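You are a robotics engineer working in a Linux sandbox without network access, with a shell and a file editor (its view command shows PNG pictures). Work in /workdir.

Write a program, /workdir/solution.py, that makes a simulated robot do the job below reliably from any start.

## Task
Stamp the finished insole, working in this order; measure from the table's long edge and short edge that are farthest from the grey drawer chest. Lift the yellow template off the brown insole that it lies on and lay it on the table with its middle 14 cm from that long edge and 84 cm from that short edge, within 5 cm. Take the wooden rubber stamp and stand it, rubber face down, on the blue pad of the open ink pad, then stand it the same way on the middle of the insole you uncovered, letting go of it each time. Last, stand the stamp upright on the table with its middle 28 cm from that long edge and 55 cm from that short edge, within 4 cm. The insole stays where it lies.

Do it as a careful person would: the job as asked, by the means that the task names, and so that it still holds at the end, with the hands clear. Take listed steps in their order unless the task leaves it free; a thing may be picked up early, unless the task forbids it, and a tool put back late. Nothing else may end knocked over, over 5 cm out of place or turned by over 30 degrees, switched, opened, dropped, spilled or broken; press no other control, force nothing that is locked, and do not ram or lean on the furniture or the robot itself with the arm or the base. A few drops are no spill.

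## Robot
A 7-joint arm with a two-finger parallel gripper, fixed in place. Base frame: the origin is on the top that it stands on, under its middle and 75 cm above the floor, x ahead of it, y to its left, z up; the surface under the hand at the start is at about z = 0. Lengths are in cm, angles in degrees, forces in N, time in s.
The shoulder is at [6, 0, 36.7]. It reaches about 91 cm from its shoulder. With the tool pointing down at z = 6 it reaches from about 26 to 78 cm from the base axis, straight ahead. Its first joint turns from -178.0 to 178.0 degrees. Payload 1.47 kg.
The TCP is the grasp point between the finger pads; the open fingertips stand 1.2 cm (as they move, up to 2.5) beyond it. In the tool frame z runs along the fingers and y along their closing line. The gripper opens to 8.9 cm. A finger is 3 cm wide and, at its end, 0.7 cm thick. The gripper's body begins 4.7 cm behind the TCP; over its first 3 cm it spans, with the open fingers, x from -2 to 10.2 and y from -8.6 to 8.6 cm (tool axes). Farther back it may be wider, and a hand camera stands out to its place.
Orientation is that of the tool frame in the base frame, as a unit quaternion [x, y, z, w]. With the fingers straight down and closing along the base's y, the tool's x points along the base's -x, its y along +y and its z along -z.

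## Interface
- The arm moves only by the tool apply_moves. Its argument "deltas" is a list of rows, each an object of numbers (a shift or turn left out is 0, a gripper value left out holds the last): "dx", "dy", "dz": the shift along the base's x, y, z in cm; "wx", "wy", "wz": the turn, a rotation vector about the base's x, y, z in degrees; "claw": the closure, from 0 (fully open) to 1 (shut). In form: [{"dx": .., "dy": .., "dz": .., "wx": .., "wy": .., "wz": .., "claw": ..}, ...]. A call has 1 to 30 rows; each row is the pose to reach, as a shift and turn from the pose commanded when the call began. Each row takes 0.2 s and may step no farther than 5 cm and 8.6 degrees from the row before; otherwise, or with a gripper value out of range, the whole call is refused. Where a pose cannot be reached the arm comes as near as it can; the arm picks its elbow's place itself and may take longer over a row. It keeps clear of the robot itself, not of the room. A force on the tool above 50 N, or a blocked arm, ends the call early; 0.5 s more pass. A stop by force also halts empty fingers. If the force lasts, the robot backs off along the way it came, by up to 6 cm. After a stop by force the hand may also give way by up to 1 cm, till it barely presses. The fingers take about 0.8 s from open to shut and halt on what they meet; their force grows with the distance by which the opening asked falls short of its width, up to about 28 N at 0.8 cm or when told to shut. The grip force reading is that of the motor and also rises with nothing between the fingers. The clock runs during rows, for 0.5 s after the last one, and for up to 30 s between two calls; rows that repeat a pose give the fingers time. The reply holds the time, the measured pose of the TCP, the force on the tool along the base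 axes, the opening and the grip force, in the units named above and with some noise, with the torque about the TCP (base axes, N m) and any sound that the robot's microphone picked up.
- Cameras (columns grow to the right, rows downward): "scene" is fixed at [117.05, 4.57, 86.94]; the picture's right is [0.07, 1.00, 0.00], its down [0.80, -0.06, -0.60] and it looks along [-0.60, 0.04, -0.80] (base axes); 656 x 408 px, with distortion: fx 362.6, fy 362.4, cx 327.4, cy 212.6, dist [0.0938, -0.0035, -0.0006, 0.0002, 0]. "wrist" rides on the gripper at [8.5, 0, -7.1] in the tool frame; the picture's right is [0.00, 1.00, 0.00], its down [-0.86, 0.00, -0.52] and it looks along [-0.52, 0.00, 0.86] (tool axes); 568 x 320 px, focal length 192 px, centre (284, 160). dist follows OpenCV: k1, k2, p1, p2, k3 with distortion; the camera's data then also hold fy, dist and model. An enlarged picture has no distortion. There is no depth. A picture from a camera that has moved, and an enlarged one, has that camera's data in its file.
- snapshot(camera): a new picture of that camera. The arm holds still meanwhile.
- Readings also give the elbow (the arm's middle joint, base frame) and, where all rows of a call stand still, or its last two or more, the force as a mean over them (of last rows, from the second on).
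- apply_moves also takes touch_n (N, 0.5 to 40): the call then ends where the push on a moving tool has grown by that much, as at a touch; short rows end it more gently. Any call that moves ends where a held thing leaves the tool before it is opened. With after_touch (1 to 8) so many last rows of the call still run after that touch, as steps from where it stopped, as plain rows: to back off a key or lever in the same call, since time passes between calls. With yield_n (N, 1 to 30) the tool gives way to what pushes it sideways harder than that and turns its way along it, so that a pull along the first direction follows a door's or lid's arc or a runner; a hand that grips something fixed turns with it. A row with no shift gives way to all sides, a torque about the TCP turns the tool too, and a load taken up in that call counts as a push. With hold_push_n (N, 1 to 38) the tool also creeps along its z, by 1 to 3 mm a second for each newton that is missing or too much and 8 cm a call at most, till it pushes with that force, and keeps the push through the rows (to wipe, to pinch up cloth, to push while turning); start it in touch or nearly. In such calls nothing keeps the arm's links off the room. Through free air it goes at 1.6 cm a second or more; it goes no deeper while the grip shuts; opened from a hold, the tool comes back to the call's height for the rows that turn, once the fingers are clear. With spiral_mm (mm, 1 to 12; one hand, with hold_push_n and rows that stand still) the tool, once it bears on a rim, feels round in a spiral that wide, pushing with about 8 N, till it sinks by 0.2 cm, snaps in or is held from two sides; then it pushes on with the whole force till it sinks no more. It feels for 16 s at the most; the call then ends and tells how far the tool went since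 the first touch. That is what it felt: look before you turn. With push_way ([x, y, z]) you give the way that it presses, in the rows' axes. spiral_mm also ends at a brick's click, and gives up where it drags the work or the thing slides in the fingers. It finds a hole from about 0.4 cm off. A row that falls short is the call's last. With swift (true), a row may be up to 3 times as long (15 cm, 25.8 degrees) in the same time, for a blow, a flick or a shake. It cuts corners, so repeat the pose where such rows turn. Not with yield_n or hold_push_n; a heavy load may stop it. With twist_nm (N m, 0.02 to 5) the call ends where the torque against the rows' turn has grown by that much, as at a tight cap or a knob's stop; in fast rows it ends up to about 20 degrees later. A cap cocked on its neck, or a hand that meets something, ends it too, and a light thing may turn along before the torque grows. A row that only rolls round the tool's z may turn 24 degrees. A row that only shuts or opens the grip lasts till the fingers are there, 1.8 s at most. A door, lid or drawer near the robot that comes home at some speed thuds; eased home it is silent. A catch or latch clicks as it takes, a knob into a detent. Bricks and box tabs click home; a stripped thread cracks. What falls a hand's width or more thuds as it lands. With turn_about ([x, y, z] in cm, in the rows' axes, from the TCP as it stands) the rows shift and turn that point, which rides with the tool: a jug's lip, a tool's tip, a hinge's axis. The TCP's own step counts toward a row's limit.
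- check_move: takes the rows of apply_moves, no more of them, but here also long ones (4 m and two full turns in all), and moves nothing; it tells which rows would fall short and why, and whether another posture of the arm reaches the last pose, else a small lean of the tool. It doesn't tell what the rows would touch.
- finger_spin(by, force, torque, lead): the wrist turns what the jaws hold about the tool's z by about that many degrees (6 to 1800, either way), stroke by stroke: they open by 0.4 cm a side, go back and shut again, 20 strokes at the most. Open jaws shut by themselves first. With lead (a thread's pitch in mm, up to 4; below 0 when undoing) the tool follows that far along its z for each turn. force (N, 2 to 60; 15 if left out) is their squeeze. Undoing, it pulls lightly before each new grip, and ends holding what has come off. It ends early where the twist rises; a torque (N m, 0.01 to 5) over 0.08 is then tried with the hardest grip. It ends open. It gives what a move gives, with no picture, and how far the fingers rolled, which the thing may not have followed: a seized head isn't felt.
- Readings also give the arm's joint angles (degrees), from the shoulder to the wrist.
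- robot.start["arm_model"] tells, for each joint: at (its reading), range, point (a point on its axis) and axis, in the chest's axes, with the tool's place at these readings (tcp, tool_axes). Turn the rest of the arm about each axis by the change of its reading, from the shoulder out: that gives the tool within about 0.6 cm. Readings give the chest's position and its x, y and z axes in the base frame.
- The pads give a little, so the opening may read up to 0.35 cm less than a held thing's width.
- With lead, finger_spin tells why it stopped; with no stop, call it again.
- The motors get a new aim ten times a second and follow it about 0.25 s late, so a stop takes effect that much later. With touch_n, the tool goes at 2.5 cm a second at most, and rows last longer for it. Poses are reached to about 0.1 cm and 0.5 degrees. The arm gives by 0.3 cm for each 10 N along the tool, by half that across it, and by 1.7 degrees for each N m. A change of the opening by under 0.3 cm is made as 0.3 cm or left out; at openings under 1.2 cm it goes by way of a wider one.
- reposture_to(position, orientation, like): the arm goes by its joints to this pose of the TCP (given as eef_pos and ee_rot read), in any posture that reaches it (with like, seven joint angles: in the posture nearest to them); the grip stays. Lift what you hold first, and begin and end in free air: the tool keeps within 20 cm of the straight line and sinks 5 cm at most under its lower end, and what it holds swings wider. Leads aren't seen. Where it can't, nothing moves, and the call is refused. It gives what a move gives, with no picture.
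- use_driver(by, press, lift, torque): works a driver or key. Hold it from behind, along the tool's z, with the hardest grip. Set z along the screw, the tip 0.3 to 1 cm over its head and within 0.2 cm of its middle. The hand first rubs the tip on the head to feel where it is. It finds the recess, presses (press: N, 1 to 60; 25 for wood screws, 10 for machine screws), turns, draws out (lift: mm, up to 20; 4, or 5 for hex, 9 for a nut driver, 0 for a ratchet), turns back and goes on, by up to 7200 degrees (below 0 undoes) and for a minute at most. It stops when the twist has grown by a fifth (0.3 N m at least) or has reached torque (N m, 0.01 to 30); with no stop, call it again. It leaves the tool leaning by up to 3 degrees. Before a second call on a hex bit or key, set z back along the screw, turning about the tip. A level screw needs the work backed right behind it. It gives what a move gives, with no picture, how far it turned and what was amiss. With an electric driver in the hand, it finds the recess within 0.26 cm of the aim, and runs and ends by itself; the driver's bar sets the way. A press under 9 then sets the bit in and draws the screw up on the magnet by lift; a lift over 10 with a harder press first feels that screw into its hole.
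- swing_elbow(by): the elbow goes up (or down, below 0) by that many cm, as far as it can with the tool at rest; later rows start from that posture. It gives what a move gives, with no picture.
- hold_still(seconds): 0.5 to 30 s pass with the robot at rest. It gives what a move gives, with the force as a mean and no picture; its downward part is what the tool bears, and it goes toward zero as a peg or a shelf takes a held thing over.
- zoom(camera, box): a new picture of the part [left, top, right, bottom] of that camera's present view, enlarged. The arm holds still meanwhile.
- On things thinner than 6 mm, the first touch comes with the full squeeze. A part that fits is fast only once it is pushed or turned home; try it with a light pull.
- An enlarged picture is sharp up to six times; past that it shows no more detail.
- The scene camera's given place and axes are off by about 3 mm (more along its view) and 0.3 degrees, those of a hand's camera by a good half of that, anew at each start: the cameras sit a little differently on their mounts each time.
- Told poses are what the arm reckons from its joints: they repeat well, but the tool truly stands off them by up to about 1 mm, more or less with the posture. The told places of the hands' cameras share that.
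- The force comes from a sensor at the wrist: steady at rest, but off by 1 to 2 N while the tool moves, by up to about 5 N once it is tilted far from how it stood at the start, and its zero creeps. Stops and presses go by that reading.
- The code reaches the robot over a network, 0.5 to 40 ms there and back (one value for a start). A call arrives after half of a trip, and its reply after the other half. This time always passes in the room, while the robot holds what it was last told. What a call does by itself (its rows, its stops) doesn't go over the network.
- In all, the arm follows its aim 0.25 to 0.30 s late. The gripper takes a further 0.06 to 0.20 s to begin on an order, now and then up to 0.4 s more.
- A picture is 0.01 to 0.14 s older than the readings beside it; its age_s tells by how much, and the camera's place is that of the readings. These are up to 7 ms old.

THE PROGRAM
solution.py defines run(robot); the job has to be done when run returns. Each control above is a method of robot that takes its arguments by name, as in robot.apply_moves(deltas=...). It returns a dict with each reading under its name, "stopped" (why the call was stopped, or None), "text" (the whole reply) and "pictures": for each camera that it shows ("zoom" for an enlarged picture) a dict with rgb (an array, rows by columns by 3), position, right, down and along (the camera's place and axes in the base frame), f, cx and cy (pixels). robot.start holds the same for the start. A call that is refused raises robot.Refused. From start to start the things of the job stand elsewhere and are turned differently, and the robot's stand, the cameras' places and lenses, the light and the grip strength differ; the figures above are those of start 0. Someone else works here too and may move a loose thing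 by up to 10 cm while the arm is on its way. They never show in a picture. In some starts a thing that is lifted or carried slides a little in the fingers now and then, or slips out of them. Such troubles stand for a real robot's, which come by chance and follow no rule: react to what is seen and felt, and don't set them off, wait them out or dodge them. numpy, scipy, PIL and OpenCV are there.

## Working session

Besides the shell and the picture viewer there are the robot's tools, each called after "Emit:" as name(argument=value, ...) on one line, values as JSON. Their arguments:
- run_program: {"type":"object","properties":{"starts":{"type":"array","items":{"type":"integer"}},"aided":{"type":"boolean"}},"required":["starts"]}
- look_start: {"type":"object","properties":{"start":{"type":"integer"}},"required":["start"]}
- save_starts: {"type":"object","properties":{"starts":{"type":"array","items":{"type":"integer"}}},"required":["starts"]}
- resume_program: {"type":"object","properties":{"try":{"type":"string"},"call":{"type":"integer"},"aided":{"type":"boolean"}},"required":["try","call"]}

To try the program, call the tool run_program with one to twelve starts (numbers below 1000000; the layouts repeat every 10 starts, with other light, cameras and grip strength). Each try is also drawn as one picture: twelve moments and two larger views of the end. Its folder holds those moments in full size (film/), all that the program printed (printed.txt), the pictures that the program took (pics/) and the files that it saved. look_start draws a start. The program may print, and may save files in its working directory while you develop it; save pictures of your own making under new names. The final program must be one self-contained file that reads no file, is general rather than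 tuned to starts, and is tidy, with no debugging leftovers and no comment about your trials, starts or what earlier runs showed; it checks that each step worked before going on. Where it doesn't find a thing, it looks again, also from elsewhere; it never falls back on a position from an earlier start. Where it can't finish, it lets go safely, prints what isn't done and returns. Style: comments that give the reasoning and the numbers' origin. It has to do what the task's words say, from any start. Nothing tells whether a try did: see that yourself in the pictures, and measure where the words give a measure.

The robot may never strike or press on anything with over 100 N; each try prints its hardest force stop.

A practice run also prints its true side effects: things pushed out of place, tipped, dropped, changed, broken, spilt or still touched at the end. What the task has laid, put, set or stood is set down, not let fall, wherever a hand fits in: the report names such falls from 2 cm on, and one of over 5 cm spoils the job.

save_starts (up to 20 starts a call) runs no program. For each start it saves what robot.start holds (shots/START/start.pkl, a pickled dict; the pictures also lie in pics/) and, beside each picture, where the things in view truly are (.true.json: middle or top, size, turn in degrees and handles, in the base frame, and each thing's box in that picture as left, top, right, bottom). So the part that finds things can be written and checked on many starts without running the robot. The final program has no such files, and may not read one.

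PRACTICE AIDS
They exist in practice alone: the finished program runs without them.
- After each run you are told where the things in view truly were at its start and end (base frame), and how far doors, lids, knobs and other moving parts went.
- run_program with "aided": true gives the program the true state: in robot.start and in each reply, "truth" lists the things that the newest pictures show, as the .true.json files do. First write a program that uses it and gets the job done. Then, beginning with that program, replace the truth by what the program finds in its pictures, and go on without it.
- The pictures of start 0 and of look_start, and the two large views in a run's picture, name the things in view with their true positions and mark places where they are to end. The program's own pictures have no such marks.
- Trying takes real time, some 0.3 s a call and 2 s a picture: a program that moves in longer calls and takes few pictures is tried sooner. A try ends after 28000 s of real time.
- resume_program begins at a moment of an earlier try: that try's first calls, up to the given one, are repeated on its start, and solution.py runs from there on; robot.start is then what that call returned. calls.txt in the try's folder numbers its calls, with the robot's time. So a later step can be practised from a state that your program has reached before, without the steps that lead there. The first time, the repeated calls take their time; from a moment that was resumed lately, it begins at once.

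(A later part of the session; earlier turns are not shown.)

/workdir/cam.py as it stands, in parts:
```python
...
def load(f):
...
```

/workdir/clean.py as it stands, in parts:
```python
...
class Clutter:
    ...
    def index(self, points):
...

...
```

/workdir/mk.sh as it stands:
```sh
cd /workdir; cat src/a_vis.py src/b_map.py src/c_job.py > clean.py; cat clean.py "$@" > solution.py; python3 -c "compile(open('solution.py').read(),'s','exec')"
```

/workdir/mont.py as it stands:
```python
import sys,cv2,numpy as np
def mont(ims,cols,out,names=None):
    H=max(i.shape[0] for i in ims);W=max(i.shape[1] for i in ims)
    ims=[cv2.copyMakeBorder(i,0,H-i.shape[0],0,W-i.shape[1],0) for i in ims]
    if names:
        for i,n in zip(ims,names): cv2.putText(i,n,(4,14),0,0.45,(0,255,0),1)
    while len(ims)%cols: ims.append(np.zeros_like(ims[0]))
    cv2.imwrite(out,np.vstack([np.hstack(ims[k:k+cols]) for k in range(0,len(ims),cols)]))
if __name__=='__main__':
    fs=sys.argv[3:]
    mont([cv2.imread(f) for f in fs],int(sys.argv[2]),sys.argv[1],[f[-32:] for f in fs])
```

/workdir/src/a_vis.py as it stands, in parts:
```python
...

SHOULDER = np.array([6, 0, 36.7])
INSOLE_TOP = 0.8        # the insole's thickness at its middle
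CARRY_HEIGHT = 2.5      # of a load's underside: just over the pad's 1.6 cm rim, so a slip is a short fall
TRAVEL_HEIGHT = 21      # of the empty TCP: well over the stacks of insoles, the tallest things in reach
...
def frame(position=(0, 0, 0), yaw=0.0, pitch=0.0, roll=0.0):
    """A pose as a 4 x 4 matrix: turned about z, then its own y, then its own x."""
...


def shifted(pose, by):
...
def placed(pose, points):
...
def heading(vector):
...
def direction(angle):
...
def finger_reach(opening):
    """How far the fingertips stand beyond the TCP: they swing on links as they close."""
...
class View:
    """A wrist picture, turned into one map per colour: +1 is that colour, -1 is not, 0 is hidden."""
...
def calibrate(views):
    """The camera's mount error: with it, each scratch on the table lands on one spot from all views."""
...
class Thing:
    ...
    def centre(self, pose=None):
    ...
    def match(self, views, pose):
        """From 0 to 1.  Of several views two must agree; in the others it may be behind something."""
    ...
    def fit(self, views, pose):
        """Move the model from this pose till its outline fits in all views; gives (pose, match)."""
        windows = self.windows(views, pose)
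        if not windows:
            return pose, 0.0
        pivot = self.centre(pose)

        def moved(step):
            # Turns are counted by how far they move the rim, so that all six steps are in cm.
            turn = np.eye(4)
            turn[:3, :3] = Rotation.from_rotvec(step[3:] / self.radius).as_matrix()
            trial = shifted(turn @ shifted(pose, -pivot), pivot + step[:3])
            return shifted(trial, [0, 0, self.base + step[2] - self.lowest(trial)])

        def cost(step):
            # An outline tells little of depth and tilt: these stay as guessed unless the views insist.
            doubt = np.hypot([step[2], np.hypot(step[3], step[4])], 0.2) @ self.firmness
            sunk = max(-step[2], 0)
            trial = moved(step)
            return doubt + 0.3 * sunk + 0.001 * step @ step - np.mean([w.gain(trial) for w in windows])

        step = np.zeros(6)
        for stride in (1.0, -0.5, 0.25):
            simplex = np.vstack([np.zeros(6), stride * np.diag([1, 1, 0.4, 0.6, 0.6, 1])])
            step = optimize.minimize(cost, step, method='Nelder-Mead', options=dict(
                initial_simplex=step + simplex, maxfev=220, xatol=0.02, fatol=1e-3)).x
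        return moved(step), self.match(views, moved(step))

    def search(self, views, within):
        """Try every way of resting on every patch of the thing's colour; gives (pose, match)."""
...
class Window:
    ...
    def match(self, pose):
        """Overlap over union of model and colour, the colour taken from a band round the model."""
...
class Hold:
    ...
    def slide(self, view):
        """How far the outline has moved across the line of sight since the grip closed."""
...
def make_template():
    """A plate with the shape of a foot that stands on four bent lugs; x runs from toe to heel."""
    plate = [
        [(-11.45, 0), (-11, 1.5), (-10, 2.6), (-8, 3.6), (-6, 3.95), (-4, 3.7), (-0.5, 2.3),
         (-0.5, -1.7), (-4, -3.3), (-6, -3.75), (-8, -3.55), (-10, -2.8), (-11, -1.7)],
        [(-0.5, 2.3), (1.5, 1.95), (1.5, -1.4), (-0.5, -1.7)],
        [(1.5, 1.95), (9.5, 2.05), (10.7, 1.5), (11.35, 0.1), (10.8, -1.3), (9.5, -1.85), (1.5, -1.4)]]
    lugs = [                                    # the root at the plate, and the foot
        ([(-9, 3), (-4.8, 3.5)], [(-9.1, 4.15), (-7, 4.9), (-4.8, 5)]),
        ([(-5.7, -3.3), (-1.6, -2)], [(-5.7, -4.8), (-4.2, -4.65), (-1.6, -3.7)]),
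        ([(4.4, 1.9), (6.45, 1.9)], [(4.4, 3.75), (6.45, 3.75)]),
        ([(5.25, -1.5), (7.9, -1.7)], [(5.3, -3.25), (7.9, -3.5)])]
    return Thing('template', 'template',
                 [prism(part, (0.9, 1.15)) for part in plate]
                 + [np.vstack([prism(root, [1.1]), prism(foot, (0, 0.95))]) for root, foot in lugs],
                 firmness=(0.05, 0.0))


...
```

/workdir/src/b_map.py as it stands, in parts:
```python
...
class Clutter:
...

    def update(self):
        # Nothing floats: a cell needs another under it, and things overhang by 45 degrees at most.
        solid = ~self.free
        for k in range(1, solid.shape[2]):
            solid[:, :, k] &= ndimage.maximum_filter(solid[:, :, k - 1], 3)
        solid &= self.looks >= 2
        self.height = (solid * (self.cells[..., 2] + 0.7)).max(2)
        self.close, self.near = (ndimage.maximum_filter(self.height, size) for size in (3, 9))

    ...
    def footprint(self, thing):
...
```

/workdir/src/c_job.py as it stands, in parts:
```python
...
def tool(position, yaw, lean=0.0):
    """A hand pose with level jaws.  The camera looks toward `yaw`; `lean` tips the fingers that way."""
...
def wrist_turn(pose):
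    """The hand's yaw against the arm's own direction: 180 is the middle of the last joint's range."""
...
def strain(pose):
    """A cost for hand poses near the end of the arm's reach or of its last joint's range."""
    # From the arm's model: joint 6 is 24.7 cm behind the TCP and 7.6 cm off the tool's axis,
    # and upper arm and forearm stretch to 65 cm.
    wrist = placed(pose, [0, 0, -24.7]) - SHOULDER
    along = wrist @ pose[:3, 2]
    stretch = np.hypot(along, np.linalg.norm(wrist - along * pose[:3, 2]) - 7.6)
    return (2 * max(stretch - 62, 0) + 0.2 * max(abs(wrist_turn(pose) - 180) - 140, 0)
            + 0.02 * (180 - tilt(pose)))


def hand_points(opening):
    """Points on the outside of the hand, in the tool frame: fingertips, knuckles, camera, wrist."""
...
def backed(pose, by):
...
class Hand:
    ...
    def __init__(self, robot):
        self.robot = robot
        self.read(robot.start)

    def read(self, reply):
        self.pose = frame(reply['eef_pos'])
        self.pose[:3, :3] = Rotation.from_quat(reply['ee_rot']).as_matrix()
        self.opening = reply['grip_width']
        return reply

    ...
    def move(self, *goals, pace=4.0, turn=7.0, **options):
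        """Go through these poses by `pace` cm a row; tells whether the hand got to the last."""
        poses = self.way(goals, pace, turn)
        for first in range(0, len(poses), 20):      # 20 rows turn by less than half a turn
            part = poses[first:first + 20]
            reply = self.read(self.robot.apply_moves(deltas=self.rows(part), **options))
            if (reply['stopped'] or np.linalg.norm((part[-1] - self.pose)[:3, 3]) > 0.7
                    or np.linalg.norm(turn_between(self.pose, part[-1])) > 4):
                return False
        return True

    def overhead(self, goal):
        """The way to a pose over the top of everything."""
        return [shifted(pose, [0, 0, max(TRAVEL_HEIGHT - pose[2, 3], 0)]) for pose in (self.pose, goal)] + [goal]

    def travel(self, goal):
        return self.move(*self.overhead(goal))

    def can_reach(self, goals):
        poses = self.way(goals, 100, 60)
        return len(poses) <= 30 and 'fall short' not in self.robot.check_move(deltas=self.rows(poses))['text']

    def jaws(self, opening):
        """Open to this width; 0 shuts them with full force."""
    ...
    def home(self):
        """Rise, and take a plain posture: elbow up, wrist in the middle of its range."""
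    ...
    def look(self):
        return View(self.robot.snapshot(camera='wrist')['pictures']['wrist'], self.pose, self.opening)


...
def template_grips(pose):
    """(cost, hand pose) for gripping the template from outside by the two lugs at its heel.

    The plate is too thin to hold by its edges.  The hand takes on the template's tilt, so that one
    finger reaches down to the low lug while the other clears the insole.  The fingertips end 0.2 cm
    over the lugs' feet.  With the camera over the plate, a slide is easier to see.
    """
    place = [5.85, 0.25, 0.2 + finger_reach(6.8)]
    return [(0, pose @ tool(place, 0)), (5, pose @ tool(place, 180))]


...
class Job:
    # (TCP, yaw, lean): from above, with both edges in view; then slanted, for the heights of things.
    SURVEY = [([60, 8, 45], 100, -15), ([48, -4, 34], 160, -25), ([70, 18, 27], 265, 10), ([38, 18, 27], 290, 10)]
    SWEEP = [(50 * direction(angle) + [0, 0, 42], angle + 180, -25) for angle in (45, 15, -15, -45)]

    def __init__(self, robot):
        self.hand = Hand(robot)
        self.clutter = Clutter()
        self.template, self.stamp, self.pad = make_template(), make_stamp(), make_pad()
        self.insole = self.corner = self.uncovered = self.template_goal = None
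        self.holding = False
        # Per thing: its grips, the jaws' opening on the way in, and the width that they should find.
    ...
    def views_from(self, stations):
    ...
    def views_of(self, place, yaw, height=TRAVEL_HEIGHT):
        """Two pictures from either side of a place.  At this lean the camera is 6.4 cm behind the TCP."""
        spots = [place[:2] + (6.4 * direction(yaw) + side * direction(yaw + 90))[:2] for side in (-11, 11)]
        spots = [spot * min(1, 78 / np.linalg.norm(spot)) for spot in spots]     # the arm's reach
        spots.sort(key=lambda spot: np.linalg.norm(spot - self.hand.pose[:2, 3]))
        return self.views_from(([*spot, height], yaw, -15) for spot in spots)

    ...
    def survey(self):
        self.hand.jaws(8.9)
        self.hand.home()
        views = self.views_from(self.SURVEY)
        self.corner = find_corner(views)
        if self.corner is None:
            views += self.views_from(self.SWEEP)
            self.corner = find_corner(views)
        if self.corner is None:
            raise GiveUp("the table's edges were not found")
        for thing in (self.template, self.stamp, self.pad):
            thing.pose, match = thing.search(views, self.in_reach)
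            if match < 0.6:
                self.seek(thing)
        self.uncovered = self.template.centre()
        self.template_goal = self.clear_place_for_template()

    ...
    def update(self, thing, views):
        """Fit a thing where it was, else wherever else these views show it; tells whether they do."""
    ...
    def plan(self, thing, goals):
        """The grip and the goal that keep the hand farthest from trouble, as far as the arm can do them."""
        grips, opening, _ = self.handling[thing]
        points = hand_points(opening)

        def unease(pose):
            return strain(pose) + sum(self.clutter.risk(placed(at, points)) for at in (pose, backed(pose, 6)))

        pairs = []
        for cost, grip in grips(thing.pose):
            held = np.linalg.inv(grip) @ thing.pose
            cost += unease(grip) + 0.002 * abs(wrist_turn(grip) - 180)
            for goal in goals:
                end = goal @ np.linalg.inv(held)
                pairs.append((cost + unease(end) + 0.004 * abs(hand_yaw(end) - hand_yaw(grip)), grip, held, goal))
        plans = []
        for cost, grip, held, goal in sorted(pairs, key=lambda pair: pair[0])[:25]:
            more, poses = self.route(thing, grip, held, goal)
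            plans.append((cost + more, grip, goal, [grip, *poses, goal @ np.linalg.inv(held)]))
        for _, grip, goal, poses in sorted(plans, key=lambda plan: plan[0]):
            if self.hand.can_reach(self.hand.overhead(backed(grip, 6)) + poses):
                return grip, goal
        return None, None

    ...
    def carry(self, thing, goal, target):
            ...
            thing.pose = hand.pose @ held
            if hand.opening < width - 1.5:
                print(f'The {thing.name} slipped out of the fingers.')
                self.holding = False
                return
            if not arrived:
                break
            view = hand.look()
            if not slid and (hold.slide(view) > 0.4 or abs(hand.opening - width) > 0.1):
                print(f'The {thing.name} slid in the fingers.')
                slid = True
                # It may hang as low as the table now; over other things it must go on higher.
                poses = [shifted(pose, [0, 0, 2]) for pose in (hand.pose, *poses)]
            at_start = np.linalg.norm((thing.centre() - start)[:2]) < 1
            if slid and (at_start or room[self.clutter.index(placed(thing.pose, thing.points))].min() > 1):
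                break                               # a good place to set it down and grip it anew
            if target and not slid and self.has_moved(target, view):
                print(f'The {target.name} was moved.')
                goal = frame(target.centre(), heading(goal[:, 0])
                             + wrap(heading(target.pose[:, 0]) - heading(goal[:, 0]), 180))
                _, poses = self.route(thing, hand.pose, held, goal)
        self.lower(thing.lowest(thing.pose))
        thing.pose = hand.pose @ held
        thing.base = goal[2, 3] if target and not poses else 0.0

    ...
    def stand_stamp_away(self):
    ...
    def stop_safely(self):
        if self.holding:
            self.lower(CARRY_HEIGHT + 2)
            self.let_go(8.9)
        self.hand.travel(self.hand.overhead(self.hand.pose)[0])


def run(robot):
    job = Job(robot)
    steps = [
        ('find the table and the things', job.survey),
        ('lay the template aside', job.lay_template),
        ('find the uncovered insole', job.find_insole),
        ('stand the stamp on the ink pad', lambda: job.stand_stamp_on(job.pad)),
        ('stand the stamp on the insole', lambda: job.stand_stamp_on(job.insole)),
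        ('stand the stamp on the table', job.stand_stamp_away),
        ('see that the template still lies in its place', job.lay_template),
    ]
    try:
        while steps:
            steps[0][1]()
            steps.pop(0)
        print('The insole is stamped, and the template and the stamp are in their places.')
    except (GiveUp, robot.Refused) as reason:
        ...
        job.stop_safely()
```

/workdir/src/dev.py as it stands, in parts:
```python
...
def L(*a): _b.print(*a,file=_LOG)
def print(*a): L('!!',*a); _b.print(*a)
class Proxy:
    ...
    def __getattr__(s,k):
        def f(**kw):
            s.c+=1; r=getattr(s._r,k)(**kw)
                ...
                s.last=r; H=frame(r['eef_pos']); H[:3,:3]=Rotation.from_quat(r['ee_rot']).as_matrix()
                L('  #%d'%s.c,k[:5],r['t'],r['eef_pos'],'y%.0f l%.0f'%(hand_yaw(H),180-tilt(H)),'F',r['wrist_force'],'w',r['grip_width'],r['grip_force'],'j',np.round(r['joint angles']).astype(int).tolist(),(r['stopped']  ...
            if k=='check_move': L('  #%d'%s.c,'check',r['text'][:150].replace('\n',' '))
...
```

```bash
cd /workdir && python3 - <<'E'
p='src/a_vis.py'; s=open(p).read()
s=s.replace("""            sunk = max(-step[2], 0)
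            trial = moved(step)
            return doubt + 0.3 * sunk + 0.001 * step @ step""","""            trial = moved(step)
            return doubt + 0.001 * step @ step""")
s=s.replace("""        return moved(step), self.match(views, moved(step))
""","""        match = self.match(views, moved(step))
        # Heights read up to 1 cm low or 0.3 cm high; within that it rests where it is taken to.
        step[2] = 0 if -1 < step[2] < 0.3 else max(step[2] + 0.3, -self.base)
        return moved(step), match
""")
s=s.replace("firmness=(0.05, 0.0))","firmness=(0.005, 0.0))")
open(p,'w').write(s)

p='src/c_job.py'; s=open(p).read()
s=s.replace("""    # From the arm's model: joint 6 is 24.7 cm behind the TCP and 7.6 cm off the tool's axis,
    # and upper arm and forearm stretch to 65 cm.
    wrist = placed(pose, [0, 0, -24.7]) - SHOULDER
""","""    # From the arm's model: joint 6 is 7.6 cm off the tool's axis, and upper arm and forearm
    # stretch to 65 cm.
    wrist = placed(pose, WRIST) - SHOULDER
""")
s=s.replace("""        self.robot = robot
        self.read(robot.start)
""","""        self.robot = robot
        self.mount_error = np.zeros(6)
        self.read(robot.start)
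""")
s=s.replace("""        self.opening = reply['grip_width']
""","""        self.opening, self.elbow = reply['grip_width'], np.array(reply['elbow'])
""")
s=s.replace("""        for first in range(0, len(poses), 20):      # 20 rows turn by less than half a turn
            part = poses[first:first + 20]
""","""        for first in range(0, len(poses), 12):
            part = poses[first:first + 12]
""")
s=s.replace("""                return False
        return True

    def overhead""","""                return False
            if not options:
                self.raise_elbow()
        return True

    def raise_elbow(self):
        \"\"\"Left to itself the elbow wanders out sideways, where it could meet a lamp or a post.\"\"\"
        sideways = direction(heading(placed(self.pose, WRIST) - SHOULDER) + 90)
        if abs((self.elbow - SHOULDER) @ sideways) > 12:
            self.read(self.robot.swing_elbow(by=20))

    def overhead""")
s=s.replace("""        return View(self.robot.snapshot(camera='wrist')['pictures']['wrist'], self.pose, self.opening)
""","""        picture = self.robot.snapshot(camera='wrist')['pictures']['wrist']
        return View(picture, self.pose, self.opening, self.mount_error)
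""")
s=s.replace("""    over the lugs' feet.  With the camera over the plate, a slide is easier to see.
    \"\"\"
    place = [5.85, 0.25, 0.2 + finger_reach(6.8)]
    return [(0, pose @ tool(place, 0)), (5, pose @ tool(place, 180))]""","""    over the lugs' feet, and the jaws lie flush with the longer lug, which is 4 degrees askew.  With
    the camera over the plate, a slide is easier to see.
    \"\"\"
    place = [6.2, 0.25, 0.2 + finger_reach(6.8)]
    return [(0, pose @ tool(place, -4)), (5, pose @ tool(place, 176))]""")
s=s.replace("""        views = self.views_from(self.SURVEY)
        self.corner""","""        views = self.views_from(self.SURVEY)
        self.hand.mount_error = calibrate(views)
        self.corner""")
s=s.replace("""        spots = [spot * min(1, 78 / np.linalg.norm(spot)) for spot in spots]     # the arm's reach
""","""        # Within the arm's reach, and not so near its base that it has to fold up.
        spots = [np.clip(np.linalg.norm(spot), 36, 78) * direction(heading(spot))[:2] for spot in spots]
""")
s=s.replace("""            if not slid and (hold.slide(view) > 0.4 or abs(hand.opening - width) > 0.1):
                print(f'The {thing.name} slid in the fingers.')
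                slid = True
                # It may hang as low as the table now; over other things it must go on higher.
                poses = [shifted(pose, [0, 0, 2]) for pose in (hand.pose, *poses)]
            at_start = np.linalg.norm((thing.centre() - start)[:2]) < 1
""","""            at_start = np.linalg.norm((thing.centre() - start)[:2]) < 1
            if at_start:
                width = hand.opening                # the jaws settle as the load comes free
            if not slid and (hold.slide(view) > 0.4 or abs(hand.opening - width) > 0.1):
                print(f'The {thing.name} slid in the fingers.')
                slid = True
                # It may hang as low as the table now; over other things it must go on higher.
                poses = [shifted(pose, [0, 0, 2]) for pose in (hand.pose, *poses)]
""")
s=s.replace("""        print('The insole is stamped""","""        job.hand.home()
        print('The insole is stamped""")
open(p,'w').write(s)
p='src/a_vis.py'; s=open(p).read()
s=s.replace("""SHOULDER = np.array([6, 0, 36.7])
""","""SHOULDER = np.array([6, 0, 36.7])
WRIST = [0, 0, -24.7]   # in the tool frame, from the arm's model
""")
open(p,'w').write(s)
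p='src/dev.py'; s=open(p).read()
s=s.replace("""'j',np.round(r['joint angles']).astype(int).tolist(),""","""'j',np.round(r['joint angles']).astype(int).tolist(),'E',np.round(r['elbow']).astype(int).tolist(),r['text'][:120].split('\\n')[0] if k=='swing_elbow' else '',""")
open(p,'w').write(s)
E
sh mk.sh src/dev.py; grep -n -i -A6 'elbow' runs/011_start27/calls.txt | head -5; python3 -c "
import pickle;d=pickle.load(open('shots/0/start.pkl','rb'));print(d.keys())"
```

```text
dict_keys(['stopped', 'text', 't', 'eef_pos', 'ee_rot', 'wrist_force', 'ft_torque', 'grip_width', 'grip_force', 'joint angles', 'elbow', 'chest position', 'chest axes', 'pictures', 'arm_model'])
```

Emit:
run_program(starts=[24,27], aided=true)

```text
start 24: the program ran to its end; ended at 180 s after 155 calls; force stops 0; side effects: none; picture: runs/012_start24/film.png
truly, at the start (base frame, cm): right marking template middle [42.6, 23.8, 1.0], turned -72.0 degrees; table front strip top [20.0, 21.5, 0.0], turned 180.0 degrees; rubber stamp middle [77.1, 7.7, 3.9], turned 1.0 degrees; ink pad top [45.8, -3.1, 1.4], turned -96.0 degrees; right insole middle [48.1, 19.0, 0.6], turned -90.0 degrees; table marking spot top [73.0, 10.0, 0.0], turned 180.0 degrees; pen middle [65.8, 27.6, 0.5], turned -153.0 degrees; ink pad middle [49.4, -3.4, 0.8], turned -96.0 degrees; marked left insole middle [30.4, -3.2, 5.5], turned 91.0 degrees; marked left insole middle [29.7, -3.9, 6.8], turned 87.0 degrees; marked left insole middle [29.4, -4.5, 7.4], turned 86.0 degrees; marked left insole middle [29.9, -4.5, 6.2], turned 87.0 degrees; marked left insole middle [30.9, -4.1, 4.3], turned 91.0 degrees; marked left insole middle [30.7, -4.6, 4.9], turned 90.0 degrees; marked left insole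 middle [32.4, -3.4, 1.8], turned 92.0 degrees; marked left insole middle [31.3, -5.0, 3.7], turned 93.0 degrees
truly, at the end (base frame, cm): right marking template middle [31.4, 21.7, 0.5], turned -73.0 degrees; table front strip top [20.0, 21.5, 0.0], turned 180.0 degrees; rubber stamp middle [59.4, 6.5, 3.9], turned -82.0 degrees; ink pad top [45.8, -3.1, 1.4], turned -95.0 degrees; right insole middle [48.1, 19.0, 0.6], turned -90.0 degrees; table marking spot top [73.0, 10.0, 0.0], turned 180.0 degrees; marked left insole middle [29.4, -4.5, 7.4], turned 86.0 degrees; marked left insole middle [29.7, -3.9, 6.8], turned 87.0 degrees; marked left insole middle [30.4, -3.2, 5.5], turned 91.0 degrees; marked left insole middle [29.9, -4.5, 6.2], turned 87.0 degrees; marked left insole middle [30.7, -4.6, 4.9], turned 90.0 degrees; marked left insole middle [30.9, -4.1, 4.3], turned 91.0 degrees; marked left insole middle [31.3, -5.0, 3.7], turned 93.0 degrees; ink pad middle [49.4, -3.5, 0.8], turned -95.0 degrees; marked left insole middle [31.9, -5.5, 3.1], turned 93.0 degrees; marked left insole middle [32.4, -3.4, 1.8], turned 92.0 degrees
The insole is stamped, and the template and the stamp are in their places.

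start 27: the program ran to its end; ended at 246 s after 210 calls; force stops 0; side effects: none; picture: runs/012_start27/film.png
truly, at the start (base frame, cm): right marking template middle [42.6, 23.8, 1.0], turned -72.0 degrees; table front strip top [20.0, 21.5, 0.0], turned 180.0 degrees; rubber stamp middle [76.6, 14.4, 3.9], turned 90.0 degrees; ink pad top [49.0, -0.4, 1.4], turned 180.0 degrees; right insole middle [48.1, 19.0, 0.6], turned -90.0 degrees; table marking spot top [73.0, 10.0, 0.0], turned 180.0 degrees; marked left insole middle [29.7, -3.9, 6.8], turned 87.0 degrees; marked left insole middle [29.4, -4.5, 7.4], turned 86.0 degrees; marked left insole middle [30.4, -3.2, 5.5], turned 91.0 degrees; marked left insole middle [29.9, -4.5, 6.2], turned 87.0 degrees; marked left insole middle [30.7, -4.6, 4.9], turned 90.0 degrees; marked left insole middle [31.3, -5.0, 3.7], turned 93.0 degrees; marked left insole middle [32.4, -3.4, 1.8], turned 92.0 degrees; marked left insole middle [31.9, -5.5, 3.1], turned 93.0 degrees; marked left insole middle [32.5, -4.9, 1.1], turned 97.0 degrees; marked left insole middle [33.1, -5.0, 0.6], turned 94.0 degrees
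truly, at the end (base frame, cm): right marking template middle [30.2, 21.7, 0.5], turned -63.0 degrees; table front strip top [20.0, 21.5, 0.0], turned 180.0 degrees; rubber stamp middle [59.2, 6.7, 3.9], turned 94.0 degrees; ink pad top [49.0, -0.4, 1.4], turned 180.0 degrees; right insole middle [48.1, 19.0, 0.6], turned -90.0 degrees; table marking spot top [73.0, 10.0, 0.0], turned 180.0 degrees; marked left insole middle [29.4, -4.5, 7.4], turned 86.0 degrees; marked left insole middle [29.7, -3.9, 6.8], turned 87.0 degrees; marked left insole middle [30.4, -3.2, 5.5], turned 91.0 degrees; marked left insole middle [29.9, -4.5, 6.2], turned 87.0 degrees; marked left insole middle [30.7, -4.6, 4.9], turned 90.0 degrees; marked left insole middle [30.9, -4.1, 4.3], turned 91.0 degrees; ink pad middle [49.0, -4.0, 0.8], turned 180.0 degrees; marked left insole middle [31.3, -5.0, 3.7], turned 93.0 degrees; marked left insole middle [31.9, -5.5, 3.1], turned 93.0 degrees; marked left insole middle [32.4, -3.4, 1.8], turned 92.0 degrees
The template slipped out of the fingers.
The stamp slid in the fingers.
The stamp slid in the fingers.
The stamp slid in the fingers.
The insole is stamped, and the template and the stamp are in their places.
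```

```bash
cd /workdir && for s in 24 27; do echo == $s; grep -B1 swing runs/012_start$s/log.txt | grep -v '^--' | sed 's/ F .* j / /' | cut -c1-150 | head -24; done; sed -n '/^SURVEY/,/^FIND_INS/p' runs/012_start27/log.txt | sed 's/ j \[.*//' | grep -v -e ' pic ' -e check -e ' l1[0-9] ' -e 'w 8.8' | cut -c1-110 | head -42; grep -A9 -m1 ^PLAN runs/012_start24/log.txt | sed 's/ j \[.*//'
```

```text
== 24
      * er stamp [57.  10.1  6.3] -52.0 2
  #67 swing 85.5 [56.9, 9.98, 8.68] y107 l15 [30, 34, -15, 116, -13, 32, 101] E [24, 9, 58] t: 85.5  ['out of reach, approached as far as the arm can'
  #83 apply 102.3 [38.69, -13.53, 21.0] y176 l15 [29, -33, -61, 160, -45, 31, 11] E [-4, -11, 63]   []
  #84 swing 103.5 [38.7, -13.53, 21.0] y175 l15 [9, -23, -38, 162, -20, 24, -7] E [-1, -4, 65] t: 103.5  ['out of reach, approached as far as the arm 
== 27
  #55 apply 76.2 [32.67, 15.21, 21.05] y298 l15 [77, -35, -60, 158, -21, 46, -80] E [7, -15, 62]   []
  #56 swing 77.5 [32.7, 15.21, 21.05] y298 l15 [51, -22, -32, 158, 5, 43, -100] E [4, -7, 66] t: 77.5  ['out of reach, approached as far as the arm ca
SURVEY (array([114.28,  34.38]), '[30.15 21.65  0.57] ypr[118.   0.   0.] tilt 0')
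UPDATE ('template', '[42.32 23.71  1.07] ypr[108.   2.  -4.] tilt 5', 0.94)
PLAN ('[40.1 29.6  2.4] y284 l5', '[30.15 21.65  0.57] ypr[118.   0.   0.] tilt 0')
  #24 apply 43.4 [40.13, 29.64, 2.64] y285 l5 F [0.5, 1.0, 2.7] w 6.89 26.9
      * template [42.5 23.6  1.1] -71.0 7
TAKE (True, '[42.39 23.77  1.18] ypr[108.   2.  -4.] tilt 5')
  #26 apply 44.5 [40.04, 29.58, 4.88] y285 l5 F [-0.1, 0.2, -0.4] w 6.77 23.8
      * template [42.4 23.5  3.2] -72.0 6
SLIDE 0.16
  #28 apply 45.7 [36.96, 29.05, 5.01] y287 l4 F [0.1, 0.2, -0.5] w 6.77 23.7
      * template [39.6 23.1  3.3] -69.0 5
SLIDE 0.16
  #30 apply 47.0 [33.56, 28.4, 4.93] y289 l2 F [0.0, 0.5, -0.3] w 6.77 23.2
      * template [36.4 22.6  3. ] -67.0 4
SLIDE 0.16
  #32 apply 48.9 [30.37, 27.71, 4.8] y292 l1 F [0.0, -0.1, -0.4] w 1.21 2.2
      * template [33.7 22.4  0.5] -67.0 1
!! The template slipped out of the fingers.
UPDATE ('template', '[33.43 22.29  0.62] ypr[113.   0.  -0.] tilt 0', 0.95)
PLAN ('[30.8 28.   2.2] y289 l0', '[30.15 21.65  0.57] ypr[118.   0.   0.] tilt 0')
  #46 apply 65.2 [30.88, 28.05, 2.23] y289 l1 F [0.2, 0.0, 3.6] w 7.0 27.0
      * template [33.5 22.3  0.6] -67.0 2
TAKE (True, '[33.51 22.32  0.61] ypr[113.   0.  -0.] tilt 0')
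  #48 apply 66.9 [30.84, 27.97, 4.61] y289 l1 F [0.1, 0.2, -0.3] w 6.77 27.7
      * template [33.5 22.2  2.6] -67.0 2
SLIDE 0.23
  #50 apply 68.4 [27.09, 27.1, 4.71] y294 l0 F [0.3, -0.2, 0.0] w 6.77 27.8
      * template [30.2 21.6  2.7] -63.0 2
SLIDE 0.24
  #52 apply 71.0 [27.09, 27.16, 2.54] y294 l0 F [-0.2, -0.1, 0.3] w 6.77 27.7
      * template [30.2 21.7  0.5] -63.0 2
      * template [30.2 21.7  0.5] -63.0 1
UPDATE ('template', '[29.91 21.61  0.6 ] ypr[118.   0.  -0.] tilt 0', 0.95)
BRING ('done', 'template', np.float64(0.31))
FIND_INSOLE [47.64 19.15  0.8 ] ypr[91.  0.  0.] tilt 0
PLAN ('[40.3 29.4  2.5] y284 l6', '[31.38 21.41  0.57] ypr[108.   0.   0.] tilt 0')
  #20 apply 34.9 [55.07, 20.65, 20.93] y288 l15 F [-0.2, 0.3, -0.5] w 8.88 0.1
  #21 apply 37.4 [39.72, 29.5, 8.49] y285 l6 F [-0.1, 0.0, 0.2] w 8.88 0.1
  #22 pic 6
  #23 apply 40.6 [40.31, 29.33, 3.26] y284 l6 F [0.0, 0.2, 0.3] w 8.88 0.1
  #24 apply 41.5 [40.31, 29.44, 2.48] y284 l6 F [-0.2, 0.0, 0.0] w 8.88 0.1
  #25 apply 43.1 [40.32, 29.45, 2.52] y284 l5 F [-0.7, -0.5, 2.8] w 6.96 21.6
      * template [42.5 23.7  1.1] -72.0 7
TAKE (True, '[42.6  23.48  1.12] ypr[108.   2.  -5.] tilt 6')
  #26 pic 7
```

```bash
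cd /workdir && python3 - <<'E'
import pickle,cv2,numpy as np
from mont import mont
ims=[];lab=[]
for s in range(10):
    d=pickle.load(open(f'shots/{s}/start.pkl','rb')); p=d['pictures']['scene']
    print(s,np.round(p['position']),d['eef_pos'],d['elbow'])
    ims.append(cv2.resize(p['rgb'][...,::-1],(480,300))); lab.append(str(s))
mont(ims[:9],3,'view/a1.png',lab)
E
```

```text
0 [117.   5.  87.] [33.86, -14.73, 21.69] [4.21, 7.6, 65.4]
1 [ 74. -44.  95.] [44.21, 29.92, 29.7] [12.31, 4.3, 65.5]
2 [ 47. -77.  65.] [33.41, 23.21, 25.72] [4.1, -2.41, 66.32]
3 [ 9. 89. 82.] [53.39, -2.18, 23.02] [15.6, -18.5, 58.0]
4 [106.  26.  96.] [41.63, 32.06, 29.92] [11.29, 4.49, 65.59]
5 [117.  99.  94.] [52.08, -11.76, 19.96] [17.19, -0.48, 64.29]
6 [-34.  64.  71.] [48.37, 22.65, 28.16] [13.2, 2.91, 65.52]
7 [ 85. -59.  75.] [32.46, 25.64, 23.26] [5.18, -0.01, 66.5]
8 [-62.  80.  83.] [52.94, 7.09, 23.86] [18.59, -15.62, 58.7]
9 [104.  67.  81.] [32.71, 40.34, 29.38] [10.28, 6.19, 65.5]
```

View /workdir/view/a1.png

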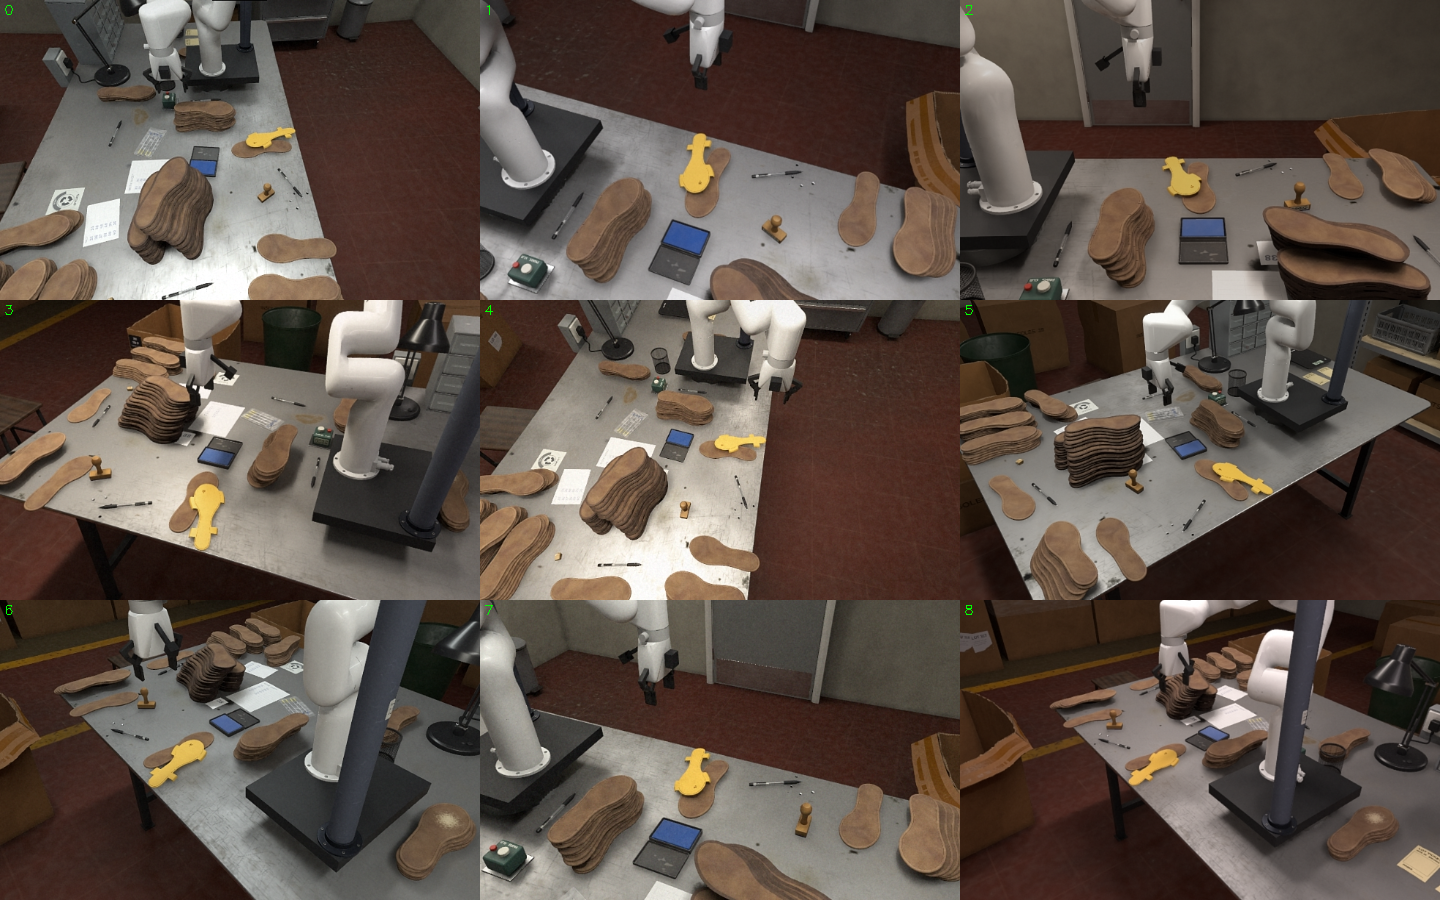

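```bash
cd /workdir && python3 - <<'E'
p='src/c_job.py'; s=open(p).read()
s=s.replace("""        for first in range(0, len(poses), 12):
            part = poses[first:first + 12]
""","""        size = 30 if options else 12                # a touch needs one call; else the elbow is watched
        for first in range(0, len(poses), size):
            part = poses[first:first + size]
""")
s=s.replace("for angle in (45, 15, -15, -45)]","for angle in (45, 20, -5, -30)]")
open(p,'w').write(s)
E
cat > sc.py <<'E'
import sys,re,numpy as np
for run in sys.argv[1:]:
    T={}; w=9; pw=9; ev=[]; maxF=0; E=[]; held=False
    for l in open(run+'/log.txt'):
        m=re.match(r'  #(\d+) (\w+) [\d.]+ \[(.*?)\].* F \[(.*?)\] w ([\d.]+) ([\d.]+)',l)
        if m:
            n=m[1]; pw=w; w=float(m[5]); pheld=held; held=float(m[6])>10 or w<5.9
            maxF=max(maxF,np.linalg.norm(eval(m[4])))
            e=re.search(r' E \[(.*?)\]',l)
            if e: E.append(eval(e[1]))
            if pheld and not held: rel=True
            if 'stopped' in l and 'push' not in l and 'touch' not in l and 'grown' not in l and 'force on the to' not in l: ev.append('#'+n+' '+l[l.index('stopped'):][:60].strip())
        m=re.match(r'      \* (.{8}) \[(.*?)\] (\S+) (\S+)',l)
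        if m:
            c=np.array(m[2].split(),float); k=m[1].strip()
            if k in T:
                d=np.linalg.norm((c-T[k][0])[:2]); dz=T[k][0][2]-c[2]
                if d>1 and (not held and not pheld or k in('pad_top','t insole')): ev.append('#%s %s moved %.1f'%(n,k,d))
                if dz>0.9 and pheld and not held: ev.append('#%s %s fell %.1f'%(n,k,dz))
                if k=='er stamp' and m[4]!='None' and float(m[4])>15 and T[k][1]<=15: ev.append('#%s stamp tilt %s'%(n,m[4]))
            T[k]=(c,float(m[4]) if m[4]!='None' else 0)
        if l.startswith("BRING ('done', 'stamp'"):
            s=T['er stamp']; ev.append('S(pad %.1f ins %.1f goal %.1f z%.1f t%d)'%(np.linalg.norm((s[0]-T['pad_top'][0])[:2]),np.linalg.norm((s[0]-T['t insole'][0])[:2]),np.linalg.norm(s[0][:2]-[60,7]),s[0][2],s[1]))
        if l.startswith('!!') and 'is stamped' not in l: ev.append(l[7:24].strip())
        if l.startswith('TAKE (False'): ev.append('#%s take failed'%n)
        if l.startswith('PLAN (\'None'): ev.append('no plan')
    s=' '.join(ev); s=re.sub(r'S\(pad (\d\.\d) ins \d\d.\d goal \S+',r'PAD(\1',s); s=re.sub(r'S\(pad \S+ ins (\d\.\d) goal \S+',r'INS(\1',s); s=re.sub(r'S\(pad \S+ ins \S+ goal (\d\.\d)',r'END(\1',s); s=re.sub(r'S\(pad \S+ ins \S+ goal (\d\.\d)',r'END(\1',s)
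    print(run[5:],'tpl %.1f'%np.linalg.norm(T['template'][0][:2]-[31,21]),'F%.0f'%maxF,'Ey%s'%(np.min(E,0)[:2] if E else ''),s)
E
python3 sc.py runs/01[012]_*
```

```text
010_start20 tpl 0.7 F4 Ey stamp slid in the PAD(0.3 z5.3 t0) INS(0.5 z4.7 t4) stamp slid in the END(0.4 z3.9 t0)
011_start21 tpl 0.9 F5 Ey PAD(0.1 z5.3 t0) INS(0.4 z4.6 t4) END(0.5 z3.9 t0)
011_start22 tpl 1.0 F3 Ey #39 stopped in row 11: the arm was blocked (upper arm on somethi stamp slid in the PAD(0.3 z5.3 t0) INS(0.3 z4.6 t4) END(0.2 z3.9 t0)
011_start23 tpl 0.7 F4 Ey template slid in #57 stopped in row 8: the arm was blocked (upper arm on somethin PAD(0.1 z5.3 t0) INS(0.4 z4.6 t4) END(0.4 z3.9 t0) #165 stopped in row 8: the arm was blocked (upper arm on somethin
011_start24 tpl 15.0 F6 Ey template slid in template slid in template slid in template slid in template slid in template slid in template slid in #147 stopped in row 3: the held thing left the tool; the commande template slipped ped: the template
011_start25 tpl 14.1 F6 Ey template slid in template slid in template slid in template slid in template slid in #115 stopped in row 3: the held thing left the tool; the commande template slipped template slid in template slid in ped: the template
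011_start26 tpl 0.3 F5 Ey template slid in #51 stopped in row 3: the held thing left the tool; the commande template slipped template slid in #69 stopped in row 1: the held thing left the tool; the commande template slid in template slid in #111 stopped in row 10: the arm was blocked; the commanded pose i PAD(0.3 z5.3 t0) stamp slid in the INS(0.8 z4.6 t4) stamp slid in the END(0.9 z3.9 t0)
011_start27 tpl 1.0 F2 Ey #39 stopped in row 9: the arm was blocked (upper arm on somethin stamp slid in the PAD(0.4 z5.3 t0) INS(0.6 z4.7 t4) END(0.9 z3.9 t0)
011_start28 tpl 1.0 F6 Ey template slid in #43 stopped in row 3: the held thing left the tool; the commande template slipped #73 stopped in row 8: the arm was blocked (upper arm on somethin PAD(0.6 z5.3 t0) INS(0.3 z4.6 t4) END(0.9 z3.9 t0) #187 stopped in row 8: the arm was blocked (upper arm on somethin
011_start29 tpl 13.5 F8 Ey template slid in template slid in template slid in template slid in template slid in template slid in template slid in template slid in ped: the template
012_start24 tpl 0.8 F3 Ey[ -5 -11] PAD(0.2 z5.3 t0) INS(0.5 z4.6 t4) END(0.8 z3.9 t0)
012_start27 tpl 1.1 F4 Ey[ -5 -15] #32 stopped in row 3: the held thing left the tool; the commande template slipped stamp slid in the stamp slid in the PAD(0.4 z5.3 t0) stamp slid in the INS(1.3 z4.6 t4) END(0.9 z3.9 t0)
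```

```bash
cd /workdir && grep -B3 'blocked' runs/011_start2[2368]/log.txt | grep '#' | grep -v pic | sed 's/runs.011_start//; s/log.txt//' | cut -c1-230; grep -h blocked runs/011_start2[26]/calls.txt | cut -c1-400 | head -3; cat kin.py | head -40
```

```text
22/-  #37 apply 59.6 [27.92, 26.79, 8.23] y118 l0 F [0.2, 0.0, -0.1] w 8.84 0.1 j [97, 17, -39, 152, 36, 18, 86]  []
22/-  #38 apply 64.1 [25.85, 17.64, 20.94] y221 l8 F [-0.2, 0.0, -0.4] w 8.84 0.0 j [90, -60, -56, 169, -58, 60, 41]  []
22/:  #39 apply 67.7 [24.34, 12.0, 20.56] y283 l13 F [-0.3, 0.0, 0.1] w 8.84 0.1 j [73, -80, -65, 173, -56, 74, -38] stopped in row 11: the arm was blocked (upper arm on something outside); the commanded pos []
23/-  #55 apply 91.0 [28.08, 26.82, 8.27] y118 l0 F [-0.5, 0.0, 0.2] w 8.88 0.0 j [154, -37, -114, 147, -68, 37, 160]  []
23/-  #56 apply 95.7 [25.86, 17.77, 20.94] y221 l9 F [-0.3, 0.5, 0.3] w 8.88 0.1 j [100, -75, -64, 167, -68, 75, 49]  []
23/:  #57 apply 98.6 [24.75, 14.07, 20.69] y261 l11 F [-0.8, 0.8, 0.0] w 8.88 0.0 j [83, -86, -66, 173, -65, 78, -5] stopped in row 8: the arm was blocked (upper arm on something outside); the commanded pose []
23/-  #163 apply 215.7 [43.75, 21.61, 21.0] y299 l15 F [-1.1, 0.3, 0.1] w 6.15 0.1 j [123, -79, -84, 128, -66, 78, -49]  []
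23/:  #165 apply 218.0 [25.48, 11.33, 20.88] y299 l15 F [-1.1, -0.1, -0.2] w 6.15 0.1 j [81, -90, -71, 166, -60, 86, -51] stopped in row 8: the arm was blocked (upper arm on something outside); the commanded pose []
26/-  #109 apply 165.7 [27.12, 24.93, 2.63] y308 l0 F [0.1, 0.1, 0.3] w 8.89 0.0 j [138, -83, -110, 148, -103, 73, -21]  []
26/-  #110 apply 167.1 [27.06, 24.79, 8.68] y308 l0 F [0.1, 0.2, 0.1] w 8.89 0.1 j [135, -80, -98, 151, -92, 77, -23]  []
26/:  #111 apply 169.5 [26.26, 11.14, 20.98] y308 l13 F [0.4, -0.1, 0.0] w 8.89 0.1 j [88, -98, -71, 163, -64, 95, -54] stopped in row 10: the arm was blocked; the commanded pose is now the measured one []
28/-  #71 apply 117.8 [27.62, 26.73, 8.24] y118 l0 F [0.0, -0.1, -0.1] w 8.84 0.1 j [153, -39, -112, 148, -70, 38, 162]  []
28/-  #72 apply 122.3 [25.6, 17.64, 21.04] y221 l9 F [0.1, -0.3, -0.2] w 8.84 0.0 j [100, -76, -64, 168, -68, 76, 50]  []
28/:  #73 apply 124.3 [24.52, 14.26, 20.75] y259 l11 F [0.0, -0.2, -0.3] w 8.84 0.1 j [86, -92, -67, 172, -68, 84, 1] stopped in row 8: the arm was blocked (upper arm on something outside); the commanded pose []
28/-  #185 apply 242.9 [43.46, 21.86, 21.07] y300 l15 F [-0.2, 0.0, -0.2] w 6.25 0.1 j [123, -72, -86, 128, -61, 73, -52]  []
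28/:  #187 apply 245.2 [24.7, 10.82, 20.78] y300 l15 F [-0.5, 0.5, -0.2] w 6.25 0.1 j [75, -85, -68, 169, -56, 81, -56] stopped in row 8: the arm was blocked (upper arm on something outside); the commanded pose []
import pickle,numpy as np
from scipy.spatial.transform import Rotation as Rot
from scipy.optimize import least_squares
from mv import tool
d=pickle.load(open('shots/0/start.pkl','rb')); m=d['arm_model']
def fk(q):
    R=Rot.identity(); t=np.zeros(3); pts=[]
    for a,a0,p,ax in zip(q,m['at'],m['point'],m['axis']):
        r=Rot.from_rotvec(np.array(ax)*(a-a0),degrees=True); p=np.array(p)
        pts.append(R.apply(p)+t+[0,0,36.7])
        t=R.apply(p-r.apply(p))+t; R=R*r
    return R.apply(m['tcp'])+t+[0,0,36.7], R*Rot.from_matrix(np.array(m['tool_axes']).T), pts
def ik(p,R,q0):
    def f(q):
        a,b,_=fk(q); return np.r_[a-p,(b*R.inv()).as_rotvec(degrees=True),0.05*q[2]]
    r=least_squares(f,q0); return r.x.round(),r.cost
if __name__=='__main__':
    for p,y,l in [((45,10,35),100,0),((45,10,40),90,-15),((45,10,35),180,0),((60,8,45),100,-15),((41,26,3),108,0),((80,19,6),193,-15),((50,0,8),180,0),((30,23,3),122,0)]:
        q,c=ik(np.array(p),tool(y,l),np.array([10,0,0,120,0,60,90.]));print(p,y,l,q,c,np.round(fk(q)[2][3]))
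```

```bash
cd /workdir && python3 - <<'E'
p='src/c_job.py'; s=open(p).read()
s=s.replace("size = 30 if options else 12 ","size = 30 if options else 8  ")
s=s.replace("@ sideways) > 12:","@ sideways) > 10:")
s=s.replace("np.linalg.norm(spot), 36, 78)","np.linalg.norm(spot), 40, 78)")
s=s.replace("""    def travel(self, goal):
        return self.move(*self.overhead(goal))
""","""    def travel(self, goal):
        \"\"\"Go over the top, anew from a plain posture if need be, and come down feeling for a touch.\"\"\"
        if not self.move(*self.overhead(goal)[:2]):
            self.home()
            if not self.move(*self.overhead(goal)[:2]):
                return False
        return goal[2, 3] >= TRAVEL_HEIGHT or self.move(goal, pace=1, touch_n=6)
""")
s=s.replace("""        self.hand.travel(self.hand.overhead(self.hand.pose)[0])
""","""        self.hand.move(self.hand.overhead(self.hand.pose)[0])
""")
s=s.replace("""        points = hand_points(opening)

        def unease""","""        points = hand_points(opening)
        self.clutter.update(beside=self.stamp if thing is self.template else self.template)

        def unease""")
open(p,'w').write(s)
p='src/b_map.py'; s=open(p).read()
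s=s.replace("""    def update(self):
""","""    def update(self, beside=None):
        \"\"\"Renew the heights; `beside` is a thing of the job that is to count as clutter for now.\"\"\"
""")
s=s.replace("""        self.close, self.near""","""        if beside:
            top = placed(beside.pose, beside.points)[:, 2].max()
            self.height = np.maximum(self.height, top * self.footprint(beside))
        self.close, self.near""")
open(p,'w').write(s)
E
cat > src/dev_top.py <<'E'

def topple(job,P,mode,place,yaw):
    h=job.hand; h.look(); c,y,t=P.T['rubber stamp']
    gy=y+(90 if mode=='side' else 0)
    gy=min((gy+k*180 for k in range(4)),key=lambda a:abs(wrist_turn(tool(c,a))-180))
    g=tool([c[0],c[1],6.3],gy,-10); h.jaws(6.2); h.travel(backed(g,6)); h.move(g,pace=1); h.jaws(0)
    h.move(shifted(g,[0,0,6]),tool([*place,12],yaw,-10)); h.move(tool([*place,9.5],yaw,-55)); h.move(tool([*place,5.2 if mode=='side' else 6.4],yaw,-55),pace=0.4,touch_n=3)
    h.jaws(8.9); h.move(backed(h.pose,7)); h.move(shifted(h.pose,[0,0,10])); h.look()
    job.stamp.pose=frame([*place,0]); job.stamp.base=0
    L('TOPPLED',mode,P.T['rubber stamp'])
def run(robot):
    P=Proxy(robot); job=Job(P)
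    try:
        job.survey()
        for mode,place,yaw in CASES:
            topple(job,P,mode,place,yaw); job.stand_stamp_away()
    except Exception: L(_tb.format_exc()); raise
E
echo "CASES=[('side',(62,14),200),('end',(62,14),160),('side',(66,14),290),('end',(62,10),80)]" > src/cases.py; sh mk.sh src/dev.py src/dev_top.py src/cases.py
```

```text
(no output)
```

Emit:
run_program(starts=[21], aided=true)

```text
start 21: the program ran to its end; ended at 388 s after 295 calls; force stops 0; side effects: none; picture: runs/013_start21/film.png
truly, at the start (base frame, cm): right marking template middle [42.6, 23.8, 1.0], turned -72.0 degrees; table front strip top [20.0, 21.5, 0.0], turned 180.0 degrees; rubber stamp middle [69.7, 9.1, 3.9], turned -24.0 degrees; ink pad top [49.0, -0.4, 1.4], turned 180.0 degrees; right insole middle [48.1, 19.0, 0.6], turned -90.0 degrees; table marking spot top [73.0, 10.0, 0.0], turned 180.0 degrees; marked left insole middle [29.4, -4.5, 7.4], turned 86.0 degrees; marked left insole middle [29.7, -3.9, 6.8], turned 87.0 degrees; marked left insole middle [30.4, -3.2, 5.5], turned 91.0 degrees; ink pad middle [49.0, -4.0, 0.8], turned 180.0 degrees; marked left insole middle [29.9, -4.5, 6.2], turned 87.0 degrees; marked left insole middle [30.7, -4.6, 4.9], turned 90.0 degrees; marked left insole middle [30.9, -4.1, 4.3], turned 91.0 degrees; marked left insole middle [31.3, -5.0, 3.7], turned 93.0 degrees; marked left insole middle [32.4, -3.4, 1.8], turned 92.0 degrees; marked left insole middle [31.9, -5.5, 3.1], turned 93.0 degrees
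truly, at the end (base frame, cm): right marking template middle [42.6, 23.8, 1.0], turned -72.0 degrees; table front strip top [20.0, 21.5, 0.0], turned 180.0 degrees; rubber stamp middle [59.7, 6.6, 3.9], turned -101.0 degrees; ink pad top [49.0, -0.4, 1.4], turned 180.0 degrees; right insole middle [48.1, 19.0, 0.6], turned -90.0 degrees; table marking spot top [73.0, 10.0, 0.0], turned 180.0 degrees; ink pad middle [49.0, -4.0, 0.8], turned 180.0 degrees; wedge insole middle [72.7, -16.6, 13.6], turned 156.0 degrees; wedge insole middle [73.3, -15.8, 12.9], turned 158.0 degrees; wedge insole middle [73.9, -15.3, 12.1], turned 160.0 degrees; paper slip middle [64.0, -7.5, 0.1], its own corners [[66.5, -3.8, 0.0], [61.5, -3.8, 0.0], [61.5, -11.2, 0.0], [66.5, -11.2, 0.0]], 100% lying open; wedge insole middle [74.4, -14.3, 11.4], turned 163.0 degrees; wedge insole middle [75.0, -12.4, 9.9], turned 165.0 degrees; wedge insole middle [75.1, -13.6, 10.7], turned 162.0 degrees; wedge insole middle [75.3, -10.9, 9.2], turned 167.0 degrees; wedge insole middle [75.9, -10.0, 8.5], turned 167.0 degrees
```

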